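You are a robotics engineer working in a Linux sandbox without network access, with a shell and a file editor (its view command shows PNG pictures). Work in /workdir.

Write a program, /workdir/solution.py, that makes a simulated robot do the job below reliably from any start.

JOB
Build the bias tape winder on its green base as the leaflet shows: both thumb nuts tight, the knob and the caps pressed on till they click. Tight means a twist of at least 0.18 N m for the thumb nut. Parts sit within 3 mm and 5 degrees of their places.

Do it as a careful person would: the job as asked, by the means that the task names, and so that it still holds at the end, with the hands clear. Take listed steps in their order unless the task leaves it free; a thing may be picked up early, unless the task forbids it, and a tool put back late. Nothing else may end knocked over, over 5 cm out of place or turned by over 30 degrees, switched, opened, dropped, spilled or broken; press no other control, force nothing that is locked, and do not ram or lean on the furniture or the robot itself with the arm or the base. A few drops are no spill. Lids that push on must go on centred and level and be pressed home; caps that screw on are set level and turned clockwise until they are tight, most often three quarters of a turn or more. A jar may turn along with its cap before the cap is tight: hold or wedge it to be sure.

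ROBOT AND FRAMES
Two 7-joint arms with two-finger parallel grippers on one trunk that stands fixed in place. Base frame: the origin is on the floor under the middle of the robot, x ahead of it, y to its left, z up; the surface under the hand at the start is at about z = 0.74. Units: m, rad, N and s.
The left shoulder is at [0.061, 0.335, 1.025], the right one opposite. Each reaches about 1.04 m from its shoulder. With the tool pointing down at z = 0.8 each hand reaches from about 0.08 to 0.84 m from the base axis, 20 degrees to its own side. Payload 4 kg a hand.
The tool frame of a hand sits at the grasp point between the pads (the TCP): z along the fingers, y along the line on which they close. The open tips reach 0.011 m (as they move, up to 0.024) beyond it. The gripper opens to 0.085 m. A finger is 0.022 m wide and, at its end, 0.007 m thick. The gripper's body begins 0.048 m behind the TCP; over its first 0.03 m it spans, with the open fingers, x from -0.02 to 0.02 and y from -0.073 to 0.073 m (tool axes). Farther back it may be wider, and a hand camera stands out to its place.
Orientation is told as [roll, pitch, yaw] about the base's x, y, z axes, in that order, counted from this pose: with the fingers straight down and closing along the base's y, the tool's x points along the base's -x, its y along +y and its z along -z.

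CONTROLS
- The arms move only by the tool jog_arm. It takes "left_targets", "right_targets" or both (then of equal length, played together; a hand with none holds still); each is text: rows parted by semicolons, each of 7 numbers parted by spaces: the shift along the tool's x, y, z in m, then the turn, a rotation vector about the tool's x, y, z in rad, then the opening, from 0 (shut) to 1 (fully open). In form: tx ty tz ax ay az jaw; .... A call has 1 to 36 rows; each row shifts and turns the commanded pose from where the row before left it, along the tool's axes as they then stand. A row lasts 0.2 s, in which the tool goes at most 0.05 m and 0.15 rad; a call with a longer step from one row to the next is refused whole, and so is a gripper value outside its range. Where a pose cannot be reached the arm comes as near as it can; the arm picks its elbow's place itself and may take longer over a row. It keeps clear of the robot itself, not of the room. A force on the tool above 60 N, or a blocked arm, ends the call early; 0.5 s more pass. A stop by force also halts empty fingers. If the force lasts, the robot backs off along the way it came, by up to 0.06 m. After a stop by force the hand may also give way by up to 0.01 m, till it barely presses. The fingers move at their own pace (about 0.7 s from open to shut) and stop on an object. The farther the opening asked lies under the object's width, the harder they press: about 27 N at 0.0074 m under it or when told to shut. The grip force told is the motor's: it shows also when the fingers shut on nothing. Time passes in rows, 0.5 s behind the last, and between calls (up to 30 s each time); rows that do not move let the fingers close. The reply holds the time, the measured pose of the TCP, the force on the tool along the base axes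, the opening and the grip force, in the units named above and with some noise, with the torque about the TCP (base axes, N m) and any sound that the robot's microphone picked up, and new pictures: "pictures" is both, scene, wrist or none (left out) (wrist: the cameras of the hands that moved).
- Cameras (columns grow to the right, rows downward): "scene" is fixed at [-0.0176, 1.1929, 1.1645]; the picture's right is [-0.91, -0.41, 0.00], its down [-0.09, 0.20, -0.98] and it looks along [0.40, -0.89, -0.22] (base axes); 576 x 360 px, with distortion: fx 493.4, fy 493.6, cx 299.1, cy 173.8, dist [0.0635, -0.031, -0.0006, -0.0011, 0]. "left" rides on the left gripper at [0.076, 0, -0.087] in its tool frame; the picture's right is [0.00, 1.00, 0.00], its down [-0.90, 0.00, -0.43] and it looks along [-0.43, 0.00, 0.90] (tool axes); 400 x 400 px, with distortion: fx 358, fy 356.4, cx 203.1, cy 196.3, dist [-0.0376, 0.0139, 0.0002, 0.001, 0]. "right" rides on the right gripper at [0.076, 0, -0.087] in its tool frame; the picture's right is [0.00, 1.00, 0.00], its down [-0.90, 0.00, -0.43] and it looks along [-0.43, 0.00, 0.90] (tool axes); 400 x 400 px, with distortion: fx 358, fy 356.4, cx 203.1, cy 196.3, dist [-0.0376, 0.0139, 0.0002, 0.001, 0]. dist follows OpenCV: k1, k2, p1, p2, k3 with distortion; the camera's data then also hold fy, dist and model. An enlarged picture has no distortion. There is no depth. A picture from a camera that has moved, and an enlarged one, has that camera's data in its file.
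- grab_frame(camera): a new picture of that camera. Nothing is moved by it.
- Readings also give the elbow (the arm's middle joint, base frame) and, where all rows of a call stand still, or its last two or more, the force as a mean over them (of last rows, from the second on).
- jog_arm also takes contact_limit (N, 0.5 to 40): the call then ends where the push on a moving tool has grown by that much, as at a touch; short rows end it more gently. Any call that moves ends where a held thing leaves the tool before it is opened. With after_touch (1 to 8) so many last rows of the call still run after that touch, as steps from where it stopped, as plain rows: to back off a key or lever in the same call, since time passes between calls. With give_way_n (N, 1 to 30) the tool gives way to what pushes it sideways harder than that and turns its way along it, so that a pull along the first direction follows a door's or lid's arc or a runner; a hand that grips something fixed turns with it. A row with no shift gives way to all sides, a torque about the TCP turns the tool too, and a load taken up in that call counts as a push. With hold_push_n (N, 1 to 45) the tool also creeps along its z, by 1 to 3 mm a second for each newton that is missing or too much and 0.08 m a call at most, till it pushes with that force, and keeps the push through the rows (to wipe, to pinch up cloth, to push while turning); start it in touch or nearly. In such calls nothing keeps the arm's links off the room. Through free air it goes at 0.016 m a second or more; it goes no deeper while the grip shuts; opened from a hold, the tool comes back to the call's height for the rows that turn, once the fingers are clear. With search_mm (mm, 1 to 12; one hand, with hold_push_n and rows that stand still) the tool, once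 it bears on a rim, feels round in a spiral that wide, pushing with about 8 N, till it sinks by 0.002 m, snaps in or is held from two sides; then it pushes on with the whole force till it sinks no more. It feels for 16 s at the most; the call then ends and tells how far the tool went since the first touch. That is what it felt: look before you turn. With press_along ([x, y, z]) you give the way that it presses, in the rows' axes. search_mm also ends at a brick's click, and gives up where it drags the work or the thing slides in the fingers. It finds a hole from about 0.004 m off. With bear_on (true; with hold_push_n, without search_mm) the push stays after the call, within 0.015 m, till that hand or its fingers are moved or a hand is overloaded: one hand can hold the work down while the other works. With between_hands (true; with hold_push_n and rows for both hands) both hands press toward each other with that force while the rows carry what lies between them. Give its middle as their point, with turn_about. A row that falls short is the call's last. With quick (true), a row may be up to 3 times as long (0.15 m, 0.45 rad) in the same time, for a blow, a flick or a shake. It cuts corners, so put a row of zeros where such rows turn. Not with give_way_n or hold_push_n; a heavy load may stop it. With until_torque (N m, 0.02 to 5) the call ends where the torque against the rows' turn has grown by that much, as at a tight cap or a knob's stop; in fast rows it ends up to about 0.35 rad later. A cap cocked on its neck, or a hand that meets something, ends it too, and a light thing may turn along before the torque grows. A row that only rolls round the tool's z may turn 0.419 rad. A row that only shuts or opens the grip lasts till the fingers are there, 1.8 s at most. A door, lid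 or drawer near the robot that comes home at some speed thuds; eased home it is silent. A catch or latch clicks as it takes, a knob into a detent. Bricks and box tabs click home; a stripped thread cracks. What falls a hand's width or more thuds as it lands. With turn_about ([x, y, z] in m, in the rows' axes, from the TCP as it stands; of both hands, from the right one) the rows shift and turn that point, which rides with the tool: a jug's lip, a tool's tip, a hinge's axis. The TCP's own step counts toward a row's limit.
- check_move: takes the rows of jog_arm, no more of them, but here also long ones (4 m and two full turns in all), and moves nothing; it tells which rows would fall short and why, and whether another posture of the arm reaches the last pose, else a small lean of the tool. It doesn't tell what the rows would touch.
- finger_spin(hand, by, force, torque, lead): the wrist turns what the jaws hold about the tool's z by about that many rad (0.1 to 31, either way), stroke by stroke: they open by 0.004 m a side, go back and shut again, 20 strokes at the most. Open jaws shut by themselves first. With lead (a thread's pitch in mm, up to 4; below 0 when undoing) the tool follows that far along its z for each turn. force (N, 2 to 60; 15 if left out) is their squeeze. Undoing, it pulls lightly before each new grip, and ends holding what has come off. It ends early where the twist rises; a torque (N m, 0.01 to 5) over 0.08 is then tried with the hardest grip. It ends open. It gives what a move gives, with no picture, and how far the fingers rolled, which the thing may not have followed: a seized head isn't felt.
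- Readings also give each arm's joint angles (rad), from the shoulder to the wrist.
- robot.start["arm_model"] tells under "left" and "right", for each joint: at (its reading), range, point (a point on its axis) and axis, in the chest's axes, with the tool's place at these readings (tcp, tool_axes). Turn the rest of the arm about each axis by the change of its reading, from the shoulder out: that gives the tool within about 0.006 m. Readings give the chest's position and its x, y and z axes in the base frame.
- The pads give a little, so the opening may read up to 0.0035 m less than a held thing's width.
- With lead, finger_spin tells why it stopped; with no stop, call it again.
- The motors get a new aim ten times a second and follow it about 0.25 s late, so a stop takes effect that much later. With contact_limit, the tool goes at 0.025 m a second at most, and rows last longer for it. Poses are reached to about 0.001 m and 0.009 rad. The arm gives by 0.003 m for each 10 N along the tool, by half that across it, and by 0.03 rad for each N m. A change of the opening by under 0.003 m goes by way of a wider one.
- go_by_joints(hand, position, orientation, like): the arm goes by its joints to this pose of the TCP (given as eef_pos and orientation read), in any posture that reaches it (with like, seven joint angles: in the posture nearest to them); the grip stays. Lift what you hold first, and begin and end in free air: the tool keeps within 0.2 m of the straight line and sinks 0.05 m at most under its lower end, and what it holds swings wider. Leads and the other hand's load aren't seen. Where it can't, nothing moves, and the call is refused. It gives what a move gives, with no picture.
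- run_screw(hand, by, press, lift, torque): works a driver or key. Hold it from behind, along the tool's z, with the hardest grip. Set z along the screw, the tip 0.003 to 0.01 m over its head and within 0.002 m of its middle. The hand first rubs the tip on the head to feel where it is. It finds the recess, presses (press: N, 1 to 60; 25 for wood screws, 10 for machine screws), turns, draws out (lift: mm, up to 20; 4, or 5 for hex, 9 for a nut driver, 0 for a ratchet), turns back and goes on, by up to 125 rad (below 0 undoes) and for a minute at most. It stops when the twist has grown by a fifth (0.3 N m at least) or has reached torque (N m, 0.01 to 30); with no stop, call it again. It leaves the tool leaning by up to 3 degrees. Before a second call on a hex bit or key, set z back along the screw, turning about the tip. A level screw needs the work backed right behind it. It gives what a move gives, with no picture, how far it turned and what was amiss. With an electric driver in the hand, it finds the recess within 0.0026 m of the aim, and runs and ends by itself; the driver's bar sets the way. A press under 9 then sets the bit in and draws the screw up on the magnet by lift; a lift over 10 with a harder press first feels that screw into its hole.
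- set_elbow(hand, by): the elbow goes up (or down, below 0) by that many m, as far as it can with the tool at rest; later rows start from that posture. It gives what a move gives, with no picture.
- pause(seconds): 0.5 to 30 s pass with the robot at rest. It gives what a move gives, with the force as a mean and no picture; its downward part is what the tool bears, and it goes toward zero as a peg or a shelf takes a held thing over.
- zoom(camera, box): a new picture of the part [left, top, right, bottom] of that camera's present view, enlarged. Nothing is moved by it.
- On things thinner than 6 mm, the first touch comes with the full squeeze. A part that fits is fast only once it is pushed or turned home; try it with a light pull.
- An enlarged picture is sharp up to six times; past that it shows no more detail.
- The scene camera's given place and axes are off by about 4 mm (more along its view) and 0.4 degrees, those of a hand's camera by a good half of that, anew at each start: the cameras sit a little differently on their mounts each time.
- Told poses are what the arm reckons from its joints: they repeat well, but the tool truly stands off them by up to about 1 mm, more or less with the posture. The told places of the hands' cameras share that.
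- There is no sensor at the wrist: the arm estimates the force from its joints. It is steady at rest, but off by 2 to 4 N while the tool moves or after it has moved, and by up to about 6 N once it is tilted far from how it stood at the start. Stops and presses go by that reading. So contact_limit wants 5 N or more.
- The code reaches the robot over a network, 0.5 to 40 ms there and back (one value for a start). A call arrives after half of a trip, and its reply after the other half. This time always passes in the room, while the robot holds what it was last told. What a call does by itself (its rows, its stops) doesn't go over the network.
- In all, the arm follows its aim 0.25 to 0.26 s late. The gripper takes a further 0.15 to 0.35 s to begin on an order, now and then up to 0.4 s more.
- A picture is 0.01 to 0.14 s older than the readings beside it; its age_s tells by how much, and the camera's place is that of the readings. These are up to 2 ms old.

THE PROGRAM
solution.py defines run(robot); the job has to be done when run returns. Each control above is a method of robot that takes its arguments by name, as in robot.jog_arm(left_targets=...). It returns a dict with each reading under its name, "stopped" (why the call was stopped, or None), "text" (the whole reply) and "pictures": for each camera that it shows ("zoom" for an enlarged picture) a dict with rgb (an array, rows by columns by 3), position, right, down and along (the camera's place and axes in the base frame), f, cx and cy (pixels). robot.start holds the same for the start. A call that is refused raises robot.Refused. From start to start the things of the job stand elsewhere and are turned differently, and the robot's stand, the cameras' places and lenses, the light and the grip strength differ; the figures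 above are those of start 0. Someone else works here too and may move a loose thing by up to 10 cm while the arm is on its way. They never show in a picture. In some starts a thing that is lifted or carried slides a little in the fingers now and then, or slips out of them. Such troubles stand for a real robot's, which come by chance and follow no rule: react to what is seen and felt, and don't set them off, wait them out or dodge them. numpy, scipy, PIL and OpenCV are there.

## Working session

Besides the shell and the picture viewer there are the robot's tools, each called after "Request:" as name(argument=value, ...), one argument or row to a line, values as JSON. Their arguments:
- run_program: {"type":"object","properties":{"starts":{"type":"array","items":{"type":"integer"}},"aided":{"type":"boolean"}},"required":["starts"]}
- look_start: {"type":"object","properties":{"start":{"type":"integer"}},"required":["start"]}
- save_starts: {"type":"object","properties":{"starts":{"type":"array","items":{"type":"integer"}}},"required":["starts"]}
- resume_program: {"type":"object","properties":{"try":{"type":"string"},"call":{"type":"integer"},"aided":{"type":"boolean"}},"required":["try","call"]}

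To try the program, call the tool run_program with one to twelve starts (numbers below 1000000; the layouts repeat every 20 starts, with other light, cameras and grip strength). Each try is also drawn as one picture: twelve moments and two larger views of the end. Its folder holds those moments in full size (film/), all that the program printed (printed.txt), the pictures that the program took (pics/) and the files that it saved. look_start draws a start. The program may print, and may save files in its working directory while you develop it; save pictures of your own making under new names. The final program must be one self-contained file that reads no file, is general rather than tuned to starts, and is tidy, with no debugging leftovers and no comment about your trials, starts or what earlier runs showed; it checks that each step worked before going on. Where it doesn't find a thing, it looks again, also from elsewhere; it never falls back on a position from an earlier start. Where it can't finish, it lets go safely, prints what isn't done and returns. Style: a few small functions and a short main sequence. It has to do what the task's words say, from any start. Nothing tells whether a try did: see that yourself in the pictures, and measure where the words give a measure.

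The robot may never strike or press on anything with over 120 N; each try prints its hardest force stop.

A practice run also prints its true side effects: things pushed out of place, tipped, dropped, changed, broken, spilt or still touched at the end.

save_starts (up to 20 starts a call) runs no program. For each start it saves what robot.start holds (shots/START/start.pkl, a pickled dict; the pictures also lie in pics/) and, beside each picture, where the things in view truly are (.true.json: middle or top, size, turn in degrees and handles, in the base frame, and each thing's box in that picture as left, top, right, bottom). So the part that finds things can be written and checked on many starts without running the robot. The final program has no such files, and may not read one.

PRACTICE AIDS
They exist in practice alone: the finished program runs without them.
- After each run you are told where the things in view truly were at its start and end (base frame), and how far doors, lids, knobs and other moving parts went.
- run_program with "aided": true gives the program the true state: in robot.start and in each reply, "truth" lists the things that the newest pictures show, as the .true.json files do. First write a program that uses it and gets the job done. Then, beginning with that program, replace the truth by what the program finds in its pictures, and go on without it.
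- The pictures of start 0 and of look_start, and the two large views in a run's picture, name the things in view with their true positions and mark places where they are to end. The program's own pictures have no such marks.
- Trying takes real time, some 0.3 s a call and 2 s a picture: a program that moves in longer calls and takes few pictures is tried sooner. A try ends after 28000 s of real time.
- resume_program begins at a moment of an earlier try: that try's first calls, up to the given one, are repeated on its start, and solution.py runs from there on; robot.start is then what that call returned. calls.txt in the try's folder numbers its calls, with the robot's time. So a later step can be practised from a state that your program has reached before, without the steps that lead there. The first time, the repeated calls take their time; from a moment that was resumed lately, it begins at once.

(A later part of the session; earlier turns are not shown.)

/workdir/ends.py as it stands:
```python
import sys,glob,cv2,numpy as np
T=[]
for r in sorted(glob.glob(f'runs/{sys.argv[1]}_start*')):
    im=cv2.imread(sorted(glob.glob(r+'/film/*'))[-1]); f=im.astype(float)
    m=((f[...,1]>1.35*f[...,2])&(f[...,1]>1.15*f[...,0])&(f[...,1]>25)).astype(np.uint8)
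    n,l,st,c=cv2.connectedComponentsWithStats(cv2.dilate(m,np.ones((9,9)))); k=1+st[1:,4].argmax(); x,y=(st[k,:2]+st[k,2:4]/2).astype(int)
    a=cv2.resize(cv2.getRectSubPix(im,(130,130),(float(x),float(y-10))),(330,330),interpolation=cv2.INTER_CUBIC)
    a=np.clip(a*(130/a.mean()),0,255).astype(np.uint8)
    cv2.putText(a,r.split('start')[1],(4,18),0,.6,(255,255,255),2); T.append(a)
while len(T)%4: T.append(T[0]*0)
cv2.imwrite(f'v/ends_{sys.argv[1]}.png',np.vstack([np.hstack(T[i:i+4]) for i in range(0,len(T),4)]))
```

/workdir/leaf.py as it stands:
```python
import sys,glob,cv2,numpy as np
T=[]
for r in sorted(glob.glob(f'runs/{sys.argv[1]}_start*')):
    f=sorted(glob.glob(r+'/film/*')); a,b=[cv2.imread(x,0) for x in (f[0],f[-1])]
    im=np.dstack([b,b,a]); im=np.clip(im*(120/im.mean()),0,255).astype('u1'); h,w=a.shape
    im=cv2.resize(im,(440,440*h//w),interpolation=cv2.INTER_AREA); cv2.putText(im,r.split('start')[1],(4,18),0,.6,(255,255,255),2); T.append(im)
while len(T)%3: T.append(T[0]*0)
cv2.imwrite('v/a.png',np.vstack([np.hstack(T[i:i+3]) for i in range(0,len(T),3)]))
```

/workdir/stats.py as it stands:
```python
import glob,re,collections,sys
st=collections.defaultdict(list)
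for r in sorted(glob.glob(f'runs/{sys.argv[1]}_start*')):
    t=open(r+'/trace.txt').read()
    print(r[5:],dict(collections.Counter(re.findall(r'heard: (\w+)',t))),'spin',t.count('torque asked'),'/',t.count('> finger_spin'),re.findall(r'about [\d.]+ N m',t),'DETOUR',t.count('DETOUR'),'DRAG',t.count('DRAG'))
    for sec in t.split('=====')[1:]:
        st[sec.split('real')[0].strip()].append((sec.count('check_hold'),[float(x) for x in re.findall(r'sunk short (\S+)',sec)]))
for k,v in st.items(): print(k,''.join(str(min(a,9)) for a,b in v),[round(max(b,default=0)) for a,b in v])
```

Request:
run_program(
  starts=[143,144,147,148,149,150,151,152,153,154,155,159],
)

```text
start 143: the program ran to its end; ended at 985 s after 428 calls; force stops 0; side effects: none; picture: runs/035_start143/film.png
truly, at the start (base frame, m): thrust collar middle [0.473, 0.428, 0.745], turned 169.0 degrees; thrust collar middle [0.382, 0.242, 0.745], turned -126.0 degrees; thrust collar middle [0.741, 0.422, 0.745], turned 162.0 degrees; large gear middle [0.538, 0.313, 0.762], turned -53.0 degrees; idler gear middle [0.684, 0.317, 0.751], turned -89.0 degrees; small gear middle [0.614, 0.466, 0.762], turned 39.0 degrees; bridge pillar middle [0.437, 0.181, 0.756], turned 80.0 degrees; bridge pillar middle [0.365, 0.337, 0.756], turned 95.0 degrees; bridge plate middle [0.688, 0.049, 0.744], turned -80.0 degrees; crank arm middle [0.391, -0.086, 0.756], turned -171.0 degrees; lower reel flange middle [0.431, -0.293, 0.748], turned -150.0 degrees; reel core middle [0.463, -0.185, 0.752], turned -53.0 degrees; upper reel flange middle [0.698, -0.197, 0.748], turned 169.0 degrees; guide roller middle [0.571, -0.233, 0.756], turned 178.0 degrees; thumb nut middle [0.369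, 0.294, 0.748], turned 0.0 degrees; thumb nut middle [0.412, 0.033, 0.748], turned -139.0 degrees
truly, at the end (base frame, m): thrust collar middle [0.517, 0.057, 0.759], turned 120.0 degrees; thrust collar middle [0.517, 0.133, 0.759], turned -140.0 degrees; thrust collar middle [0.517, 0.005, 0.759], turned 113.0 degrees; large gear middle [0.517, 0.133, 0.787], turned -89.0 degrees; idler gear middle [0.517, 0.056, 0.775], turned -123.0 degrees; small gear middle [0.517, 0.005, 0.786], turned -2.0 degrees; bridge pillar middle [0.517, 0.208, 0.77], turned -12.0 degrees; bridge pillar middle [0.517, -0.077, 0.77], turned 79.0 degrees; bridge plate middle [0.518, 0.066, 0.791], turned -90.0 degrees; crank arm middle [0.518, 0.114, 0.813], turned -89.0 degrees; lower reel flange middle [0.517, 0.005, 0.805], turned -92.0 degrees; reel core middle [0.517, 0.004, 0.813], turned -42.0 degrees; upper reel flange middle [0.517, 0.005, 0.834], turned -162.0 degrees; guide roller middle [0.473, -0.042, 0.81], turned -166.0 degrees; thumb nut middle [0.517, -0.077, 0.803], turned -53.0 degrees; thumb nut middle [0.517, 0.208, 0.803], turned 167.0 degrees
the winder is built

start 144: the program ran to its end; ended at 1020 s after 434 calls; force stops 0; side effects: none; picture: runs/035_start144/film.png
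truly, at the start (base frame, m): thrust collar middle [0.464, 0.483, 0.745], turned -110.0 degrees; thrust collar middle [0.36, 0.491, 0.745], turned 32.0 degrees; thrust collar middle [0.516, 0.463, 0.745], turned 30.0 degrees; large gear middle [0.493, 0.33, 0.762], turned 88.0 degrees; idler gear middle [0.668, 0.215, 0.751], turned 89.0 degrees; small gear middle [0.407, 0.203, 0.762], turned -109.0 degrees; bridge pillar middle [0.404, 0.274, 0.756], turned 179.0 degrees; bridge pillar middle [0.687, 0.344, 0.756], turned 73.0 degrees; bridge plate middle [0.716, -0.203, 0.744], turned 89.0 degrees; crank arm middle [0.412, 0.027, 0.756], turned 104.0 degrees; lower reel flange middle [0.46, -0.215, 0.748], turned -91.0 degrees; reel core middle [0.653, 0.036, 0.752], turned -167.0 degrees; upper reel flange middle [0.622, -0.235, 0.748], turned -83.0 degrees; guide roller middle [0.466, -0.123, 0.756], turned 30.0 degrees; thumb nut middle [0.364, 0.135, 0.748], turned 26.0 degrees; thumb nut middle [0.359, -0.068, 0.748], turned -35.0 degrees
truly, at the end (base frame, m): thrust collar middle [0.517, 0.057, 0.759], turned -152.0 degrees; thrust collar middle [0.517, 0.005, 0.759], turned -23.0 degrees; thrust collar middle [0.517, 0.133, 0.759], turned -14.0 degrees; large gear middle [0.517, 0.133, 0.787], turned 92.0 degrees; idler gear middle [0.517, 0.057, 0.775], turned 73.0 degrees; small gear middle [0.517, 0.005, 0.786], turned -90.0 degrees; bridge pillar middle [0.517, -0.077, 0.77], turned 143.0 degrees; bridge pillar middle [0.517, 0.208, 0.77], turned 58.0 degrees; bridge plate middle [0.516, 0.066, 0.791], turned -90.0 degrees; crank arm middle [0.518, 0.114, 0.813], turned -87.0 degrees; lower reel flange middle [0.517, 0.005, 0.805], turned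 -90.0 degrees; reel core middle [0.517, 0.006, 0.813], turned 178.0 degrees; upper reel flange middle [0.517, 0.005, 0.834], turned -53.0 degrees; guide roller middle [0.473, -0.042, 0.81], turned 120.0 degrees; thumb nut middle [0.517, -0.077, 0.803], turned 0.0 degrees; thumb nut middle [0.517, 0.208, 0.803], turned -29.0 degrees
the winder is built

start 147: the program ran to its end; ended at 1070 s after 455 calls; force stops 0; side effects: none; picture: runs/035_start147/film.png
truly, at the start (base frame, m): thrust collar middle [0.395, 0.438, 0.745], turned 162.0 degrees; thrust collar middle [0.314, 0.5, 0.745], turned -164.0 degrees; thrust collar middle [0.341, 0.291, 0.745], turned 29.0 degrees; large gear middle [0.441, 0.329, 0.762], turned 99.0 degrees; idler gear middle [0.649, 0.424, 0.751], turned -106.0 degrees; small gear middle [0.542, 0.382, 0.762], turned -180.0 degrees; bridge pillar middle [0.574, 0.291, 0.756], turned -149.0 degrees; bridge pillar middle [0.563, 0.106, 0.756], turned 168.0 degrees; bridge plate middle [0.662, 0.061, 0.744], turned 83.0 degrees; crank arm middle [0.355, 0.035, 0.756], turned -3.0 degrees; lower reel flange middle [0.377, -0.26, 0.748], turned -25.0 degrees; reel core middle [0.501, -0.155, 0.752], turned 103.0 degrees; upper reel flange middle [0.626, -0.175, 0.748], turned -159.0 degrees; guide roller middle [0.522, -0.312, 0.756], turned -35.0 degrees; thumb nut middle [0.351, 0.356, 0.748], turned 145.0 degrees; thumb nut middle [0.56, -0.007, 0.748], turned 76.0 degrees
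truly, at the end (base frame, m): thrust collar middle [0.467, 0.183, 0.759], turned 117.0 degrees; large gear middle [0.467, 0.183, 0.786], turned 90.0 degrees; idler gear middle [0.467, 0.107, 0.775], turned -139.0 degrees; small gear middle [0.467, 0.055, 0.786], turned -179.0 degrees; bridge pillar middle [0.467, 0.258, 0.77], turned -164.0 degrees; bridge pillar middle [0.467, -0.027, 0.77], turned 97.0 degrees; bridge plate middle [0.467, 0.116, 0.791], turned -90.0 degrees; crank arm middle [0.467, 0.164, 0.813], turned -89.0 degrees; lower reel flange middle [0.468, 0.055, 0.805], turned 1.0 degrees; reel core middle [0.468, 0.055, 0.813], turned 120.0 degrees; upper reel flange middle [0.467, 0.055, 0.834], turned -129.0 degrees; guide roller middle [0.423, 0.008, 0.81], turned -35.0 degrees; thumb nut middle [0.467, -0.027, 0.803], turned 110.0 degrees; thumb nut middle [0.467, 0.258, 0.803], turned 61.0 degrees; crank knob middle [0.468, 0.138, 0.827], turned -23.0 degrees; axle cap middle [0.467, 0.183, 0.82], turned -150.0 degrees
the large gear is not where it was; looking for it
the winder is built

start 148: the program ran to its end; ended at 1018 s after 448 calls; force stops 0; side effects: none; picture: runs/035_start148/film.png
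truly, at the start (base frame, m): thrust collar middle [0.74, 0.428, 0.745], turned 149.0 degrees; thrust collar middle [0.489, 0.366, 0.745], turned 44.0 degrees; thrust collar middle [0.728, 0.089, 0.745], turned -4.0 degrees; large gear middle [0.483, 0.282, 0.762], turned 85.0 degrees; idler gear middle [0.833, 0.305, 0.751], turned 47.0 degrees; small gear middle [0.579, 0.31, 0.762], turned -53.0 degrees; bridge pillar middle [0.537, 0.443, 0.756], turned 178.0 degrees; bridge pillar middle [0.679, 0.267, 0.756], turned -50.0 degrees; bridge plate middle [0.667, 0.002, 0.744], turned -94.0 degrees; crank arm middle [0.432, -0.051, 0.756], turned -149.0 degrees; lower reel flange middle [0.493, -0.362, 0.748], turned 13.0 degrees; reel core middle [0.815, -0.355, 0.752], turned -63.0 degrees; upper reel flange middle [0.76, -0.164, 0.748], turned 92.0 degrees; guide roller middle [0.69, -0.251, 0.756], turned 39.0 degrees; thumb nut middle [0.648, 0.388, 0.748], turned 160.0 degrees; thumb nut middle [0.432, 0.12, 0.748], turned 63.0 degrees
truly, at the end (base frame, m): thrust collar middle [0.567, 0.007, 0.759], turned 154.0 degrees; thrust collar middle [0.567, 0.083, 0.759], turned 14.0 degrees; thrust collar middle [0.567, -0.045, 0.759], turned -25.0 degrees; large gear middle [0.567, 0.083, 0.787], turned 90.0 degrees; idler gear middle [0.567, 0.007, 0.775], turned -8.0 degrees; small gear middle [0.567, -0.045, 0.786], turned -91.0 degrees; bridge pillar middle [0.567, -0.127, 0.77], turned 164.0 degrees; bridge pillar middle [0.567, 0.158, 0.77], turned -67.0 degrees; bridge plate middle [0.567, 0.016, 0.791], turned -90.0 degrees; crank arm middle [0.568, 0.064, 0.813], turned -90.0 degrees; lower reel flange middle [0.568, -0.045, 0.805], turned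 89.0 degrees; reel core middle [0.567, -0.045, 0.813], turned -34.0 degrees; upper reel flange middle [0.567, -0.045, 0.834], turned 106.0 degrees; guide roller middle [0.523, -0.092, 0.81], turned 54.0 degrees; thumb nut middle [0.567, 0.158, 0.803], turned 105.0 degrees; thumb nut middle [0.567, -0.127, 0.803], turned -3.0 degrees
the thrust collar is not where it was; looking for it
the winder is built

start 149: the program ran to its end; ended at 1182 s after 503 calls; force stops 0; side effects: none; picture: runs/035_start149/film.png
truly, at the start (base frame, m): thrust collar middle [0.713, 0.407, 0.745], turned 82.0 degrees; thrust collar middle [0.561, 0.369, 0.745], turned 136.0 degrees; thrust collar middle [0.467, 0.39, 0.745], turned 155.0 degrees; large gear middle [0.441, 0.278, 0.762], turned -77.0 degrees; idler gear middle [0.58, 0.275, 0.751], turned 54.0 degrees; small gear middle [0.394, 0.402, 0.762], turned 138.0 degrees; bridge pillar middle [0.312, 0.101, 0.756], turned 3.0 degrees; bridge pillar middle [0.467, 0.439, 0.756], turned 16.0 degrees; bridge plate middle [0.653, 0.013, 0.744], turned -99.0 degrees; crank arm middle [0.371, 0.011, 0.756], turned 115.0 degrees; lower reel flange middle [0.488, -0.227, 0.748], turned -102.0 degrees; reel core middle [0.468, -0.347, 0.752], turned -14.0 degrees; upper reel flange middle [0.672, -0.361, 0.748], turned 33.0 degrees; guide roller middle [0.702, -0.247, 0.756], turned -63.0 degrees; thumb nut middle [0.337, 0.291, 0.748], turned -28.0 degrees; thumb nut middle [0.359, 0.124, 0.748], turned -92.0 degrees
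truly, at the end (base frame, m): thrust collar middle [0.467, 0.083, 0.759], turned 105.0 degrees; thrust collar middle [0.467, -0.045, 0.759], turned 127.0 degrees; large gear middle [0.467, 0.083, 0.787], turned -87.0 degrees; idler gear middle [0.467, 0.007, 0.775], turned 24.0 degrees; small gear middle [0.467, -0.045, 0.786], turned 91.0 degrees; bridge pillar middle [0.467, -0.127, 0.77], turned -18.0 degrees; bridge pillar middle [0.467, 0.158, 0.77], turned 14.0 degrees; bridge plate middle [0.466, 0.016, 0.791], turned -90.0 degrees; crank arm middle [0.469, 0.065, 0.813], turned -86.0 degrees; lower reel flange middle [0.467, -0.045, 0.805], turned -89.0 degrees; reel core middle [0.468, -0.045, 0.813], turned 25.0 degrees; upper reel flange middle [0.467, -0.045, 0.834], turned 77.0 degrees; guide roller middle [0.423, -0.092, 0.81], turned -53.0 degrees; thumb nut middle [0.467, -0.127, 0.803], turned -38.0 degrees; thumb nut middle [0.467, 0.158, 0.803], turned -116.0 degrees; crank knob middle [0.47, 0.039, 0.827], turned 31.0 degrees
the fingers missed the thrust collar; looking for it
the crank arm does not show in its place; looking for it
the winder is built

start 150: the program ran to its end; ended at 1101 s after 456 calls; force stops 0; side effects: none; picture: runs/035_start150/film.png
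truly, at the start (base frame, m): thrust collar middle [0.346, 0.29, 0.745], turned 179.0 degrees; thrust collar middle [0.616, -0.119, 0.745], turned 60.0 degrees; thrust collar middle [0.385, 0.282, 0.745], turned 60.0 degrees; large gear middle [0.553, 0.163, 0.762], turned 141.0 degrees; idler gear middle [0.685, 0.168, 0.751], turned -55.0 degrees; small gear middle [0.442, 0.289, 0.762], turned -95.0 degrees; bridge pillar middle [0.346, 0.095, 0.756], turned -25.0 degrees; bridge pillar middle [0.506, 0.26, 0.756], turned -48.0 degrees; bridge plate middle [0.686, -0.077, 0.744], turned -90.0 degrees; crank arm middle [0.41, -0.084, 0.756], turned -11.0 degrees; lower reel flange middle [0.43, -0.383, 0.748], turned 86.0 degrees; reel core middle [0.41, -0.513, 0.752], turned 71.0 degrees; upper reel flange middle [0.573, -0.388, 0.748], turned -122.0 degrees; guide roller middle [0.557, -0.282, 0.756], turned 159.0 degrees; thumb nut middle [0.425, -0.142, 0.748], turned -2.0 degrees; thumb nut middle [0.406, 0.102, 0.748], turned -67.0 degrees
truly, at the end (base frame, m): thrust collar middle [0.517, -0.093, 0.759], turned 33.0 degrees; large gear middle [0.517, -0.017, 0.787], turned 90.0 degrees; idler gear middle [0.517, -0.093, 0.775], turned -90.0 degrees; small gear middle [0.517, -0.145, 0.786], turned -180.0 degrees; bridge pillar middle [0.517, -0.227, 0.77], turned -80.0 degrees; bridge pillar middle [0.517, 0.058, 0.77], turned -64.0 degrees; bridge plate middle [0.517, -0.085, 0.791], turned -90.0 degrees; crank arm middle [0.517, -0.036, 0.813], turned -90.0 degrees; lower reel flange middle [0.517, -0.145, 0.805], turned 91.0 degrees; reel core middle [0.517, -0.145, 0.813], turned 113.0 degrees; upper reel flange middle [0.517, -0.145, 0.834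], turned -93.0 degrees; guide roller middle [0.473, -0.192, 0.81], turned -127.0 degrees; thumb nut middle [0.517, 0.058, 0.803], turned -109.0 degrees; crank knob middle [0.517, -0.062, 0.827], turned -2.0 degrees; axle cap middle [0.517, -0.145, 0.851], turned 93.0 degrees; axle cap middle [0.517, -0.017, 0.819], turned -48.0 degrees
the fingers missed the bridge plate; looking for it
the winder is built

start 151: the program ran to its end; ended at 1123 s after 461 calls; force stops 0; side effects: none; picture: runs/035_start151/film.png
truly, at the start (base frame, m): thrust collar middle [0.4, 0.266, 0.745], turned -16.0 degrees; thrust collar middle [0.45, 0.477, 0.745], turned 161.0 degrees; thrust collar middle [0.655, 0.413, 0.745], turned -169.0 degrees; large gear middle [0.424, 0.365, 0.762], turned 159.0 degrees; idler gear middle [0.757, 0.376, 0.751], turned 92.0 degrees; small gear middle [0.61, 0.215, 0.762], turned 74.0 degrees; bridge pillar middle [0.337, 0.221, 0.756], turned 128.0 degrees; bridge pillar middle [0.642, 0.303, 0.756], turned -9.0 degrees; bridge plate middle [0.706, 0.077, 0.744], turned 102.0 degrees; crank arm middle [0.421, 0.125, 0.756], turned 87.0 degrees; lower reel flange middle [0.463, -0.155, 0.748], turned 42.0 degrees; reel core middle [0.46, -0.277, 0.752], turned 105.0 degrees; upper reel flange middle [0.617, -0.266, 0.748], turned 70.0 degrees; guide roller middle [0.683, -0.154, 0.756], turned -155.0 degrees; thumb nut middle [0.617, 0.116, 0.748], turned 176.0 degrees; thumb nut middle [0.592, -0.009, 0.748], turned -177.0 degrees
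truly, at the end (base frame, m): thrust collar middle [0.517, 0.005, 0.759], turned -45.0 degrees; thrust collar middle [0.517, 0.057, 0.759], turned 118.0 degrees; thrust collar middle [0.517, 0.133, 0.759], turned 162.0 degrees; large gear middle [0.517, 0.133, 0.787], turned 91.0 degrees; idler gear middle [0.517, 0.057, 0.775], turned 41.0 degrees; small gear middle [0.517, 0.005, 0.786], turned 90.0 degrees; bridge pillar middle [0.517, -0.077, 0.77], turned 98.0 degrees; bridge pillar middle [0.517, 0.208, 0.77], turned -21.0 degrees; bridge plate middle [0.516, 0.066, 0.791], turned -90.0 degrees; crank arm middle [0.518, 0.114, 0.813], turned -89.0 degrees; lower reel flange middle [0.517, 0.005, 0.805], turned 90.0 degrees; reel core middle [0.517, 0.005, 0.813], turned 134.0 degrees; upper reel flange middle [0.517, 0.005, 0.834], turned 101.0 degrees; guide roller middle [0.473, -0.042, 0.81], turned -126.0 degrees; thumb nut middle [0.517, 0.208, 0.803], turned 155.0 degrees; thumb nut middle [0.517, -0.077, 0.803], turned 157.0 degrees
the small gear is not where it was; looking for it
the winder is built

start 152: the program ran to its end; ended at 981 s after 424 calls; force stops 0; side effects: none; picture: runs/035_start152/film.png
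truly, at the start (base frame, m): thrust collar middle [0.586, 0.396, 0.745], turned 1.0 degrees; thrust collar middle [0.679, 0.35, 0.745], turned 98.0 degrees; thrust collar middle [0.4, 0.275, 0.745], turned -142.0 degrees; large gear middle [0.596, 0.299, 0.762], turned -93.0 degrees; idler gear middle [0.399, 0.145, 0.751], turned 31.0 degrees; small gear middle [0.689, 0.432, 0.762], turned -2.0 degrees; bridge pillar middle [0.706, 0.225, 0.756], turned -31.0 degrees; bridge pillar middle [0.704, 0.097, 0.756], turned 165.0 degrees; bridge plate middle [0.652, 0.06, 0.744], turned -90.0 degrees; crank arm middle [0.588, 0.097, 0.756], turned 112.0 degrees; lower reel flange middle [0.553, -0.195, 0.748], turned 177.0 degrees; reel core middle [0.554, -0.348, 0.752], turned 143.0 degrees; upper reel flange middle [0.702, -0.2, 0.748], turned 27.0 degrees; guide roller middle [0.712, -0.006, 0.756], turned -145.0 degrees; thumb nut middle [0.393, 0.022, 0.748], turned -128.0 degrees; thumb nut middle [0.396, 0.327, 0.748], turned -52.0 degrees
truly, at the end (base frame, m): thrust collar middle [0.517, 0.133, 0.759], turned -30.0 degrees; thrust collar middle [0.517, 0.057, 0.759], turned 113.0 degrees; thrust collar middle [0.517, 0.005, 0.759], turned -166.0 degrees; large gear middle [0.517, 0.133, 0.787], turned -88.0 degrees; idler gear middle [0.517, 0.057, 0.775], turned 24.0 degrees; small gear middle [0.517, 0.005, 0.786], turned -88.0 degrees; bridge pillar middle [0.517, 0.208, 0.77], turned -39.0 degrees; bridge pillar middle [0.517, -0.077, 0.77], turned 75.0 degrees; bridge plate middle [0.517, 0.066, 0.791], turned -90.0 degrees; crank arm middle [0.518, 0.114, 0.813], turned -88.0 degrees; lower reel flange middle [0.517, 0.005, 0.805], turned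 -178.0 degrees; reel core middle [0.517, 0.005, 0.813], turned 175.0 degrees; upper reel flange middle [0.517, 0.005, 0.834], turned 56.0 degrees; guide roller middle [0.473, -0.042, 0.81], turned -115.0 degrees; thumb nut middle [0.517, 0.208, 0.803], turned -152.0 degrees; thumb nut middle [0.517, -0.077, 0.803], turned -112.0 degrees
the winder is built

start 153: the program ran to its end; ended at 1019 s after 433 calls; force stops 0; side effects: none; picture: runs/035_start153/film.png
truly, at the start (base frame, m): thrust collar middle [0.725, 0.267, 0.745], turned -108.0 degrees; thrust collar middle [0.527, 0.221, 0.745], turned 51.0 degrees; thrust collar middle [0.388, 0.328, 0.745], turned -9.0 degrees; large gear middle [0.42, 0.206, 0.762], turned -105.0 degrees; idler gear middle [0.503, 0.314, 0.751], turned -90.0 degrees; small gear middle [0.418, 0.399, 0.762], turned 66.0 degrees; bridge pillar middle [0.657, 0.264, 0.756], turned -133.0 degrees; bridge pillar middle [0.643, 0.182, 0.756], turned 81.0 degrees; bridge plate middle [0.648, -0.026, 0.744], turned 75.0 degrees; crank arm middle [0.399, -0.048, 0.756], turned -179.0 degrees; lower reel flange middle [0.381, -0.35, 0.748], turned -103.0 degrees; reel core middle [0.51, -0.386, 0.752], turned 139.0 degrees; upper reel flange middle [0.646, -0.277, 0.748], turned -90.0 degrees; guide roller middle [0.573, -0.221, 0.756], turned -59.0 degrees; thumb nut middle [0.39, 0.033, 0.748], turned -96.0 degrees; thumb nut middle [0.378, -0.231, 0.748], turned -143.0 degrees
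truly, at the end (base frame, m): thrust collar middle [0.517, 0.007, 0.759], turned -153.0 degrees; thrust collar middle [0.517, 0.083, 0.759], turned 34.0 degrees; thrust collar middle [0.517, -0.045, 0.759], turned -72.0 degrees; large gear middle [0.517, 0.083, 0.787], turned -90.0 degrees; idler gear middle [0.517, 0.006, 0.775], turned -123.0 degrees; small gear middle [0.517, -0.045, 0.786], turned -1.0 degrees; bridge pillar middle [0.517, 0.158, 0.77], turned -146.0 degrees; bridge pillar middle [0.517, -0.127, 0.77], turned 48.0 degrees; bridge plate middle [0.517, 0.016, 0.791], turned -90.0 degrees; crank arm middle [0.517, 0.064, 0.813], turned -90.0 degrees; lower reel flange middle [0.517, -0.045, 0.805], turned -91.0 degrees; reel core middle [0.517, -0.045, 0.813], turned 171.0 degrees; upper reel flange middle [0.517, -0.045, 0.834], turned -60.0 degrees; guide roller middle [0.473, -0.092, 0.81], turned -44.0 degrees; thumb nut middle [0.517, 0.158, 0.803], turned -123.0 degrees; thumb nut middle [0.517, -0.127, 0.803], turned -158.0 degrees
the winder is built

start 154: the program ran to its end; ended at 996 s after 422 calls; force stops 0; side effects: none; picture: runs/035_start154/film.png
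truly, at the start (base frame, m): thrust collar middle [0.463, 0.232, 0.745], turned -38.0 degrees; thrust collar middle [0.456, -0.102, 0.745], turned 126.0 degrees; thrust collar middle [0.402, -0.072, 0.745], turned 95.0 degrees; large gear middle [0.585, 0.24, 0.762], turned -117.0 degrees; idler gear middle [0.724, 0.274, 0.751], turned -33.0 degrees; small gear middle [0.432, 0.365, 0.762], turned 103.0 degrees; bridge pillar middle [0.743, 0.113, 0.756], turned -41.0 degrees; bridge pillar middle [0.402, 0.036, 0.756], turned -105.0 degrees; bridge plate middle [0.687, -0.121, 0.744], turned -92.0 degrees; crank arm middle [0.446, 0.099, 0.756], turned -86.0 degrees; lower reel flange middle [0.481, -0.254, 0.748], turned -177.0 degrees; reel core middle [0.477, -0.419, 0.752], turned 18.0 degrees; upper reel flange middle [0.719, -0.388, 0.748], turned 25.0 degrees; guide roller middle [0.562, -0.257, 0.756], turned -69.0 degrees; thumb nut middle [0.728, 0.159, 0.748], turned 5.0 degrees; thumb nut middle [0.492, 0.372, 0.748], turned -112.0 degrees
truly, at the end (base frame, m): thrust collar middle [0.567, -0.095, 0.759], turned -60.0 degrees; large gear middle [0.567, 0.033, 0.787], turned -179.0 degrees; idler gear middle [0.567, -0.043, 0.775], turned -57.0 degrees; small gear middle [0.567, -0.095, 0.786], turned 90.0 degrees; bridge pillar middle [0.567, -0.177, 0.77], turned -39.0 degrees; bridge pillar middle [0.567, 0.108, 0.77], turned -75.0 degrees; bridge plate middle [0.567, -0.035, 0.791], turned -90.0 degrees; crank arm middle [0.567, 0.014, 0.813], turned -89.0 degrees; lower reel flange middle [0.567, -0.095, 0.805], turned -180.0 degrees; reel core middle [0.567, -0.095, 0.813], turned 51.0 degrees; upper reel flange middle [0.567, -0.095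, 0.834], turned 55.0 degrees; guide roller middle [0.523, -0.142, 0.81], turned -68.0 degrees; thumb nut middle [0.567, -0.177, 0.803], turned -58.0 degrees; thumb nut middle [0.567, 0.108, 0.803], turned -140.0 degrees; crank knob middle [0.568, -0.012, 0.827], turned -161.0 degrees; axle cap middle [0.567, 0.033, 0.819], turned -85.0 degrees
the winder is built

start 155: the program ran to its end; ended at 1817 s after 690 calls; force stops 0; side effects: none; picture: runs/035_start155/film.png
truly, at the start (base frame, m): thrust collar middle [0.368, -0.012, 0.745], turned 93.0 degrees; thrust collar middle [0.434, 0.406, 0.745], turned -165.0 degrees; thrust collar middle [0.515, 0.42, 0.745], turned 129.0 degrees; large gear middle [0.425, 0.29, 0.762], turned -118.0 degrees; idler gear middle [0.551, 0.313, 0.751], turned 169.0 degrees; small gear middle [0.353, 0.091, 0.762], turned -66.0 degrees; bridge pillar middle [0.556, -0.004, 0.756], turned -119.0 degrees; bridge pillar middle [0.627, 0.32, 0.756], turned -34.0 degrees; bridge plate middle [0.619, 0.051, 0.744], turned -94.0 degrees; crank arm middle [0.471, -0.212, 0.756], turned 153.0 degrees; lower reel flange middle [0.351, -0.197, 0.748], turned -125.0 degrees; reel core middle [0.434, -0.332, 0.752], turned 12.0 degrees; upper reel flange middle [0.627, -0.187, 0.748], turned -93.0 degrees; guide roller middle [0.361, -0.343, 0.756], turned -142.0 degrees; thumb nut middle [0.307, 0.178, 0.748], turned 178.0 degrees; thumb nut middle [0.553, 0.223, 0.748], turned 76.0 degrees
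truly, at the end (base frame, m): thrust collar middle [0.467, 0.083, 0.759], turned 97.0 degrees; thrust collar middle [0.467, -0.045, 0.759], turned 158.0 degrees; thrust collar middle [0.467, 0.007, 0.759], turned 88.0 degrees; large gear middle [0.467, 0.083, 0.787], turned -179.0 degrees; idler gear middle [0.467, 0.007, 0.775], turned 122.0 degrees; small gear middle [0.467, -0.045, 0.786], turned -89.0 degrees; bridge pillar middle [0.467, -0.127, 0.77], turned 152.0 degrees; bridge pillar middle [0.467, 0.158, 0.77], turned -58.0 degrees; bridge plate middle [0.467, 0.016, 0.791], turned -90.0 degrees; crank arm middle [0.468, 0.064, 0.813], turned -89.0 degrees; lower reel flange middle [0.467, -0.045, 0.805], turned -89.0 degrees; reel core middle [0.467, -0.045, 0.813], turned 42.0 degrees; upper reel flange middle [0.467, -0.045, 0.834], turned -79.0 degrees; guide roller middle [0.423, -0.092, 0.81], turned -67.0 degrees; thumb nut middle [0.467, 0.158, 0.803], turned 135.0 degrees; thumb nut middle [0.467, -0.127, 0.803], turned -11.0 degrees
a part has slipped out of the left hand; looking for it
a part has slipped out of the left hand; looking for it
the fingers met something at the bridge plate; looking for it
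the fingers met something at the bridge plate; looking for it
the fingers met something at the bridge plate; looking for it
a part has slipped out of the left hand; looking for it
the winder is built

start 159: the program ran to its end; ended at 992 s after 432 calls; force stops 0; side effects: none; picture: runs/035_start159/film.png
truly, at the start (base frame, m): thrust collar middle [0.725, 0.227, 0.745], turned 176.0 degrees; thrust collar middle [0.497, 0.185, 0.745], turned 103.0 degrees; thrust collar middle [0.378, 0.367, 0.745], turned -53.0 degrees; large gear middle [0.411, 0.211, 0.762], turned 90.0 degrees; idler gear middle [0.306, 0.28, 0.751], turned 94.0 degrees; small gear middle [0.615, 0.273, 0.762], turned 93.0 degrees; bridge pillar middle [0.372, 0.065, 0.756], turned 64.0 degrees; bridge pillar middle [0.53, 0.267, 0.756], turned 119.0 degrees; bridge plate middle [0.601, 0.015, 0.744], turned -110.0 degrees; crank arm middle [0.353, -0.004, 0.756], turned -139.0 degrees; lower reel flange middle [0.423, -0.287, 0.748], turned -78.0 degrees; reel core middle [0.383, -0.421, 0.752], turned 32.0 degrees; upper reel flange middle [0.626, -0.32, 0.748], turned -100.0 degrees; guide roller middle [0.331, -0.107, 0.756], turned 38.0 degrees; thumb nut middle [0.503, 0.321, 0.748], turned -101.0 degrees; thumb nut middle [0.315, 0.146, 0.748], turned 64.0 degrees
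truly, at the end (base frame, m): thrust collar middle [0.467, -0.043, 0.759], turned 120.0 degrees; thrust collar middle [0.467, 0.033, 0.759], turned 88.0 degrees; large gear middle [0.467, 0.033, 0.786], turned 90.0 degrees; idler gear middle [0.467, -0.043, 0.775], turned 57.0 degrees; small gear middle [0.467, -0.095, 0.786], turned 91.0 degrees; bridge pillar middle [0.467, -0.177, 0.77], turned -28.0 degrees; bridge pillar middle [0.467, 0.108, 0.77], turned 92.0 degrees; bridge plate middle [0.467, -0.035, 0.791], turned -90.0 degrees; crank arm middle [0.467, 0.013, 0.813], turned -90.0 degrees; lower reel flange middle [0.468, -0.095, 0.805], turned -89.0 degrees; reel core middle [0.468, -0.095, 0.813], turned 81.0 degrees; upper reel flange middle [0.467, -0.095, 0.834], turned -69.0 degrees; guide roller middle [0.423, -0.142, 0.81], turned 23.0 degrees; thumb nut middle [0.467, 0.108, 0.803], turned -169.0 degrees; thumb nut middle [0.467, -0.177, 0.803], turned -13.0 degrees; crank knob middle [0.468, -0.013, 0.827], turned 135.0 degrees
the winder is built
```

```bash
cd /workdir && python stats.py 035 | tail -40; python ends.py 035; python leaf.py 035; grep -n -A70 "===== 8" runs/035_start155/trace.txt | cut -c1-220 | head -120
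```

```text
035_start143 {'snap': 3} spin 2 / 2 [] DETOUR 0 DRAG 0
035_start144 {'snap': 3} spin 2 / 2 [] DETOUR 0 DRAG 0
035_start147 {'snap': 3} spin 2 / 2 [] DETOUR 0 DRAG 0
035_start148 {'snap': 3} spin 2 / 2 [] DETOUR 0 DRAG 0
035_start149 {'snap': 3} spin 2 / 2 [] DETOUR 0 DRAG 0
035_start150 {'snap': 3} spin 2 / 2 [] DETOUR 0 DRAG 0
035_start151 {'snap': 3} spin 2 / 2 [] DETOUR 0 DRAG 0
035_start152 {'snap': 3} spin 2 / 2 [] DETOUR 0 DRAG 0
035_start153 {'snap': 3} spin 2 / 2 [] DETOUR 0 DRAG 0
035_start154 {'snap': 3} spin 2 / 2 [] DETOUR 0 DRAG 0
035_start155 {'snap': 3} spin 2 / 2 [] DETOUR 1 DRAG 2
035_start159 {'snap': 3} spin 2 / 2 [] DETOUR 0 DRAG 0
0 thrust collar 111111111111 [-1, 0, 1, 0, 1, 0, 0, 1, 1, 0, 1, 0]
1 thrust collar 111111111111 [0, 1, 1, 1, 0, 1, 0, 1, 0, 0, 0, 3]
2 thrust collar 111111111111 [-1, -2, 1, 1, -1, -2, -2, -2, -2, 0, -1, -1]
3 large gear 111111111111 [1, 1, 1, 1, 2, 1, 1, 1, 1, 2, 1, 1]
4 idler gear 111111111111 [0, 1, 1, 0, 2, 0, 1, 1, 1, 1, 1, 1]
5 small gear 111111111111 [0, 0, 1, 0, 1, 0, 1, 0, 1, 1, 1, 0]
6 bridge pillar 111111111131 [1, 0, 0, 2, 0, 0, 0, 0, 1, 0, 55, 0]
7 bridge pillar 111111111111 [0, 2, 1, 2, 1, 1, 0, 1, 2, -1, 1, 1]
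8 bridge plate 222222222222 [1, 10, 11, 0, 9, 2, 10, 0, 8, 5, 20, 0]
9 thumb nut 111111111111 [8, 9, 9, 7, 9, 8, 8, 8, 8, 8, 8, 8]
10 thumb nut 111111111111 [8, 8, 8, 8, 9, 8, 7, 9, 8, 8, 9, 8]
11 guide roller 111111111111 [0, 0, 1, 1, 1, 0, 0, -1, 1, 0, -1, -1]
12 crank arm 111121111111 [0, 0, 0, 0, 1, -1, 1, 0, 0, 0, 0, 10]
13 lower reel flange 111111111111 [0, 0, 1, 0, 0, 0, 0, 0, 0, 0, 0, 0]
14 knob 111111111111 [0, 0, 0, 0, 0, -1, 0, 2, 0, -1, 1, 0]
15 reel core 111111111111 [1, 1, 0, 2, 1, 1, 1, 1, 1, 1, 1, 1]
16 upper reel flange 111111111111 [2, 1, 1, 1, 1, 1, 1, 1, 1, 1, 1, 1]
17 cap 111111111111 [0, 0, 1, 1, 1, 0, 0, 0, 0, 1, 0, 1]
18 cap 111111111111 [0, 1, 1, 0, 1, 0, 0, 1, 0, 1, 1, 1]
79: 177  384.5 ===== 8 bridge plate real 628
80- 177  384.5   state
81- 177  384.5   plan left 0.09 leans [0. 0.] drop 0 at [618.8  50.3 740.   -0.    0.  -94.5] to [ 0.  0. 33.  0.  0.  0.]
82- 181  390.2   fit 42 inspect l agr 0.81 d [-0.  -0.2  0.  -0.   0.   0. ]
83- 184  397.1   > jog_arm {} z 813.7 F [-0.1, 1.5, 0.5] T [-0.25, -0.07, -0.09] gap 28.00 0.10 stopped in row 7 (left hand): the held thing left the tool; the commanded pose is now the measured one
84- 184  397.1 !! a part has slipped out of the left hand; looking for it
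85- 198  416.6   locate 43 bridge plate from [547.  47. 744.] at [526.  43. 825.] tilt 8 agr [0.18 0.17 0.04]
86- 213  471.4   locate 47 bridge plate from [619.  51. 744.] at [618.  51. 745.] tilt 0 agr [0.81 0.79 0.88]
87- 213  471.4   state
88- 213  471.4   plan left 0.09 leans [0. 0.] drop 0 at [618.4  50.5 740.7   0.    0.  -94.3] to [ 0.  0. 33.  0.  0.  0.]
89- 217  506.7   fit 50 inspect l agr 0.82 d [ 0.1  0.  -0.   0.  -0.  -0. ]
90- 220  514.9   > jog_arm {} z 871.2 F [0.4, -1.4, 1.5] T [0.18, 0.08, -0.16] gap 28.40 0.00 stopped in row 14 (left hand): the held thing left the tool; the commanded pose is now the measured one
91- 220  514.9 !! a part has slipped out of the left hand; looking for it
92- 234  534.2   locate 51 bridge plate from [518.  20. 758.] at [533.  21. 755.] tilt 17 agr [0.49 0.83 0.66]
93- 234  534.2   state
94- 234  534.2   DRAG bridge plate [ -5.4  65.3  -3.2 -16.8   0.1   0. ]
95- 238  569.0   > jog_arm {'contact_limit': 9} z 783.8 F [-0.1, 0.5, 1.2] T [-0.09, -0.09, -0.16] gap 0.00 24.00 stopped in row 11 (left hand): CONTACT
96- 239  570.4   > jog_arm {'contact_limit': 9} z 784.2 F [-0.7, 0.6, 2.1] T [-0.13, 0.03, -0.19] gap 0.00 23.60 stopped in row 5 (left hand): CONTACT
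97- 239  570.4   sunk short 20.20 F [-0.7, 0.6, 2.1] gap 0.00 23.60
98- 254  596.4   locate 54 bridge plate from [533.  21. 755.] at [551.   4. 745.] tilt 2 agr [0.78 0.84 0.87]
99- 254  596.4   state
100- 254  596.4   plan left 4.49 leans [0.03 0.  ] drop 0 at [551.1   3.9 740.6   1.5   0.  -89.8] to [ 0.  0. 33.  0.  0.  0.]
101- 258  633.9   fit 57 inspect l agr 0.80 d [-0.   0.1  0.  -0.   0.  -0. ]
102- 259  637.6   > jog_arm {'contact_limit': 9} z 770.1 F [-1.8, 0.2, 1.6] T [0.06, -0.17, -0.08] gap 49.20 0.60 stopped in row 13 (left hand): CONTACT
103- 259  637.6 !! the fingers met something at the bridge plate; looking for it
104- 273  657.6   locate 58 bridge plate from [551.   4. 745.] at [551.   4. 744.] tilt 2 agr [0.83 0.81 0.88]
105- 273  657.6   state
106- 273  657.6   plan right 4.81 leans [0.03 0.  ] drop 0 at [551.2   3.7 740.5   1.5   0.  -89.6] to [ 0.  0. 33.  0.  0.  0.]
107- 279  699.4   fit 61 inspect r agr 0.89 d [-0.3  0.4 -0.  -0.  -0.  -0.2]
108- 280  703.1   > jog_arm {'contact_limit': 9} z 769.8 F [-1.2, -0.1, 0.0] T [0.04, -0.06, 0.1] gap 48.80 0.40 stopped in row 13 (right hand): CONTACT
109- 280  703.1 !! the fingers met something at the bridge plate; looking for it
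110- 296  730.9   locate 62 bridge plate from [551.   4. 744.] at [551.   4. 745.] tilt 2 agr [0.83 0.8  0.88]
111- 296  730.9   state
112- 296  730.9   plan left 5.28 leans [0.03 0.  ] drop 0 at [551.1   4.  740.8   1.5   0.  -89.8] to [ 0.  0. 33.  0.  0.  0.]
113- 300  769.0   fit 65 inspect l agr 0.80 d [-0.1  0.   0.  -0.   0.  -0. ]
114- 301  772.7   > jog_arm {'contact_limit': 9} z 770.0 F [-1.4, -0.2, 2.8] T [0.13, -0.08, -0.13] gap 49.20 0.60 stopped in row 13 (left hand): CONTACT
115- 301  772.7 !! the fingers met something at the bridge plate; looking for it
116- 315  792.5   locate 66 bridge plate from [551.   4. 745.] at [551.   4. 745.] tilt 2 agr [0.83 0.78 0.89]
117- 315  792.5   state
118- 315  792.5   DRAG bridge plate [ 11.1  84.3 -13.    1.5   0.    0.3]
119- 319  828.6   > jog_arm {'contact_limit': 9} z 771.8 F [-1.5, -0.9, 1.7] T [0.17, -0.28, -0.14] gap 0.00 22.90 stopped in row 9 (left hand): CONTACT
120- 320  830.0   > jog_arm {'contact_limit': 9} z 771.8 F [-1.9, -0.1, 1.7] T [0.11, -0.24, -0.11] gap 0.00 23.50 stopped in row 4 (left hand): CONTACT
121- 320  830.0   sunk short 7.80 F [-1.9, -0.1, 1.7] gap 0.00 23.50
122- 335  855.8   locate 69 bridge plate from [551.   4. 745.] at [558.  -9. 796.] tilt 16 agr [0.24 0.15 0.04]
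123- 352  916.6   locate 73 bridge plate from [572. -20. 744.] at [571. -20. 745.] tilt 0 agr [0.87 0.8  0.8 ]
124- 352  916.6   state
125- 352  916.6   plan right 0.18 leans [0. 0.] drop 0 at [571.  -20.4 741.1   0.   -0.  -89.7] to [ 0.  0. 33.  0.  0.  0.]
126- 356  951.3   fit 76 inspect r agr 0.85 d [-0.5 -0.1 -0.  -0.   0.  -0.1]
127- 360  959.6   fit 77 check_hold r agr 0.74 d [ 0.  -0.  -0.2 -0.   0.2  0. ]
128- 362  966.0   sunk short 0.30 F [0.0, 0.6, -0.3] gap 38.00 28.40
129- 363  966.0   fit 78 check_hold r agr 0.70 d [ 0.   0.  -0.1  0.  -0.   0. ]
130- 365  971.5   sunk short 0.90 F [-1.1, 0.1, -0.4] gap 38.00 28.40
131- 368  974.4   fit 79 inspect r agr 0.86 d [ 0.2  0.1 -0.4 -0.  -0.2 -0.1]
132- 368  974.4 mounted bridge plate [-0.4 -0.1 33.6 -0.  -0.2 -0.2]
133- 368  974.4 ===== 9 thumb nut real 1480
134- 368  974.4   state
135- 368  974.4   plan right 0.75 leans [0. 0.] drop 0 at [307.4 178.1 740.    0.   -0.    4.5] to [-142.6    0.    41.     0.     0.    75. ]
136- 372  982.4   fit 80 inspect r agr 0.64 d [-0.2 -0.1 -0.  -0.  -0.   1. ]
137- 376  990.3   fit 81 check_hold r agr 0.69 d [-0.8  0.2  1.1 -0.  -0.   0.1]
138- 378  995.1   > jog_arm {'contact_limit': 9} z 828.5 F [-1.2, -0.7, 1.3] T [0.12, -0.26, 0.16] gap 27.60 25.30 stopped in row 10 (right hand): CONTACT
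139- 379  996.8   > jog_arm {'contact_limit': 9} z 828.3 F [-0.2, -0.3, 0.8] T [0.08, -0.11, 0.15] gap 27.60 25.10 stopped in row 5 (right hand): CONTACT
140- 379  996.8   sunk short 8.06 F [-0.2, -0.3, 0.8] gap 27.60 25.10
141- 382  999.7   fit 82 inspect r agr 0.69 d [-0.1 -0.1  0.8  0.  -0.1  1.2]
142- 382  999.7 mounted thumb nut [-142.6   -0.5   48.8   -0.1    0.1   76.1]
143- 387 1011.7   sunk short -0.21 F [-0.4, 0.8, 0.9] gap 38.40 0.10
144- 408 1115.7   > finger_spin {'hand': 'right', 'by': 0.6, 'force': 30, 'torque': 0.2} z 820.8 F [-0.4, 0.3, -0.4] T [-0.02, -0.15, 0.06] gap 41.20 0.00 fingers rolled: 0.017 | strokes: 2 | stopped: the twist at the wr
145- 413 1123.7   fit 83 inspect r agr 0.69 d [-0.1 -0.   0.4  0.  -0.   0.1]
146- 413 1123.7 ===== 10 thumb nut real 1684
147- 413 1123.7   state
148- 413 1123.7   plan left 0.94 leans [0. 0.] drop 0 at [553.3 222.1 740.    0.   -0.    4.5] to [142.2   0.   41.    0.    0.   60. ]
149- 419 1138.2   fit 84 inspect l agr 0.70 d [ 0.2  0.1  0.  -0.   0.   1.1]
```

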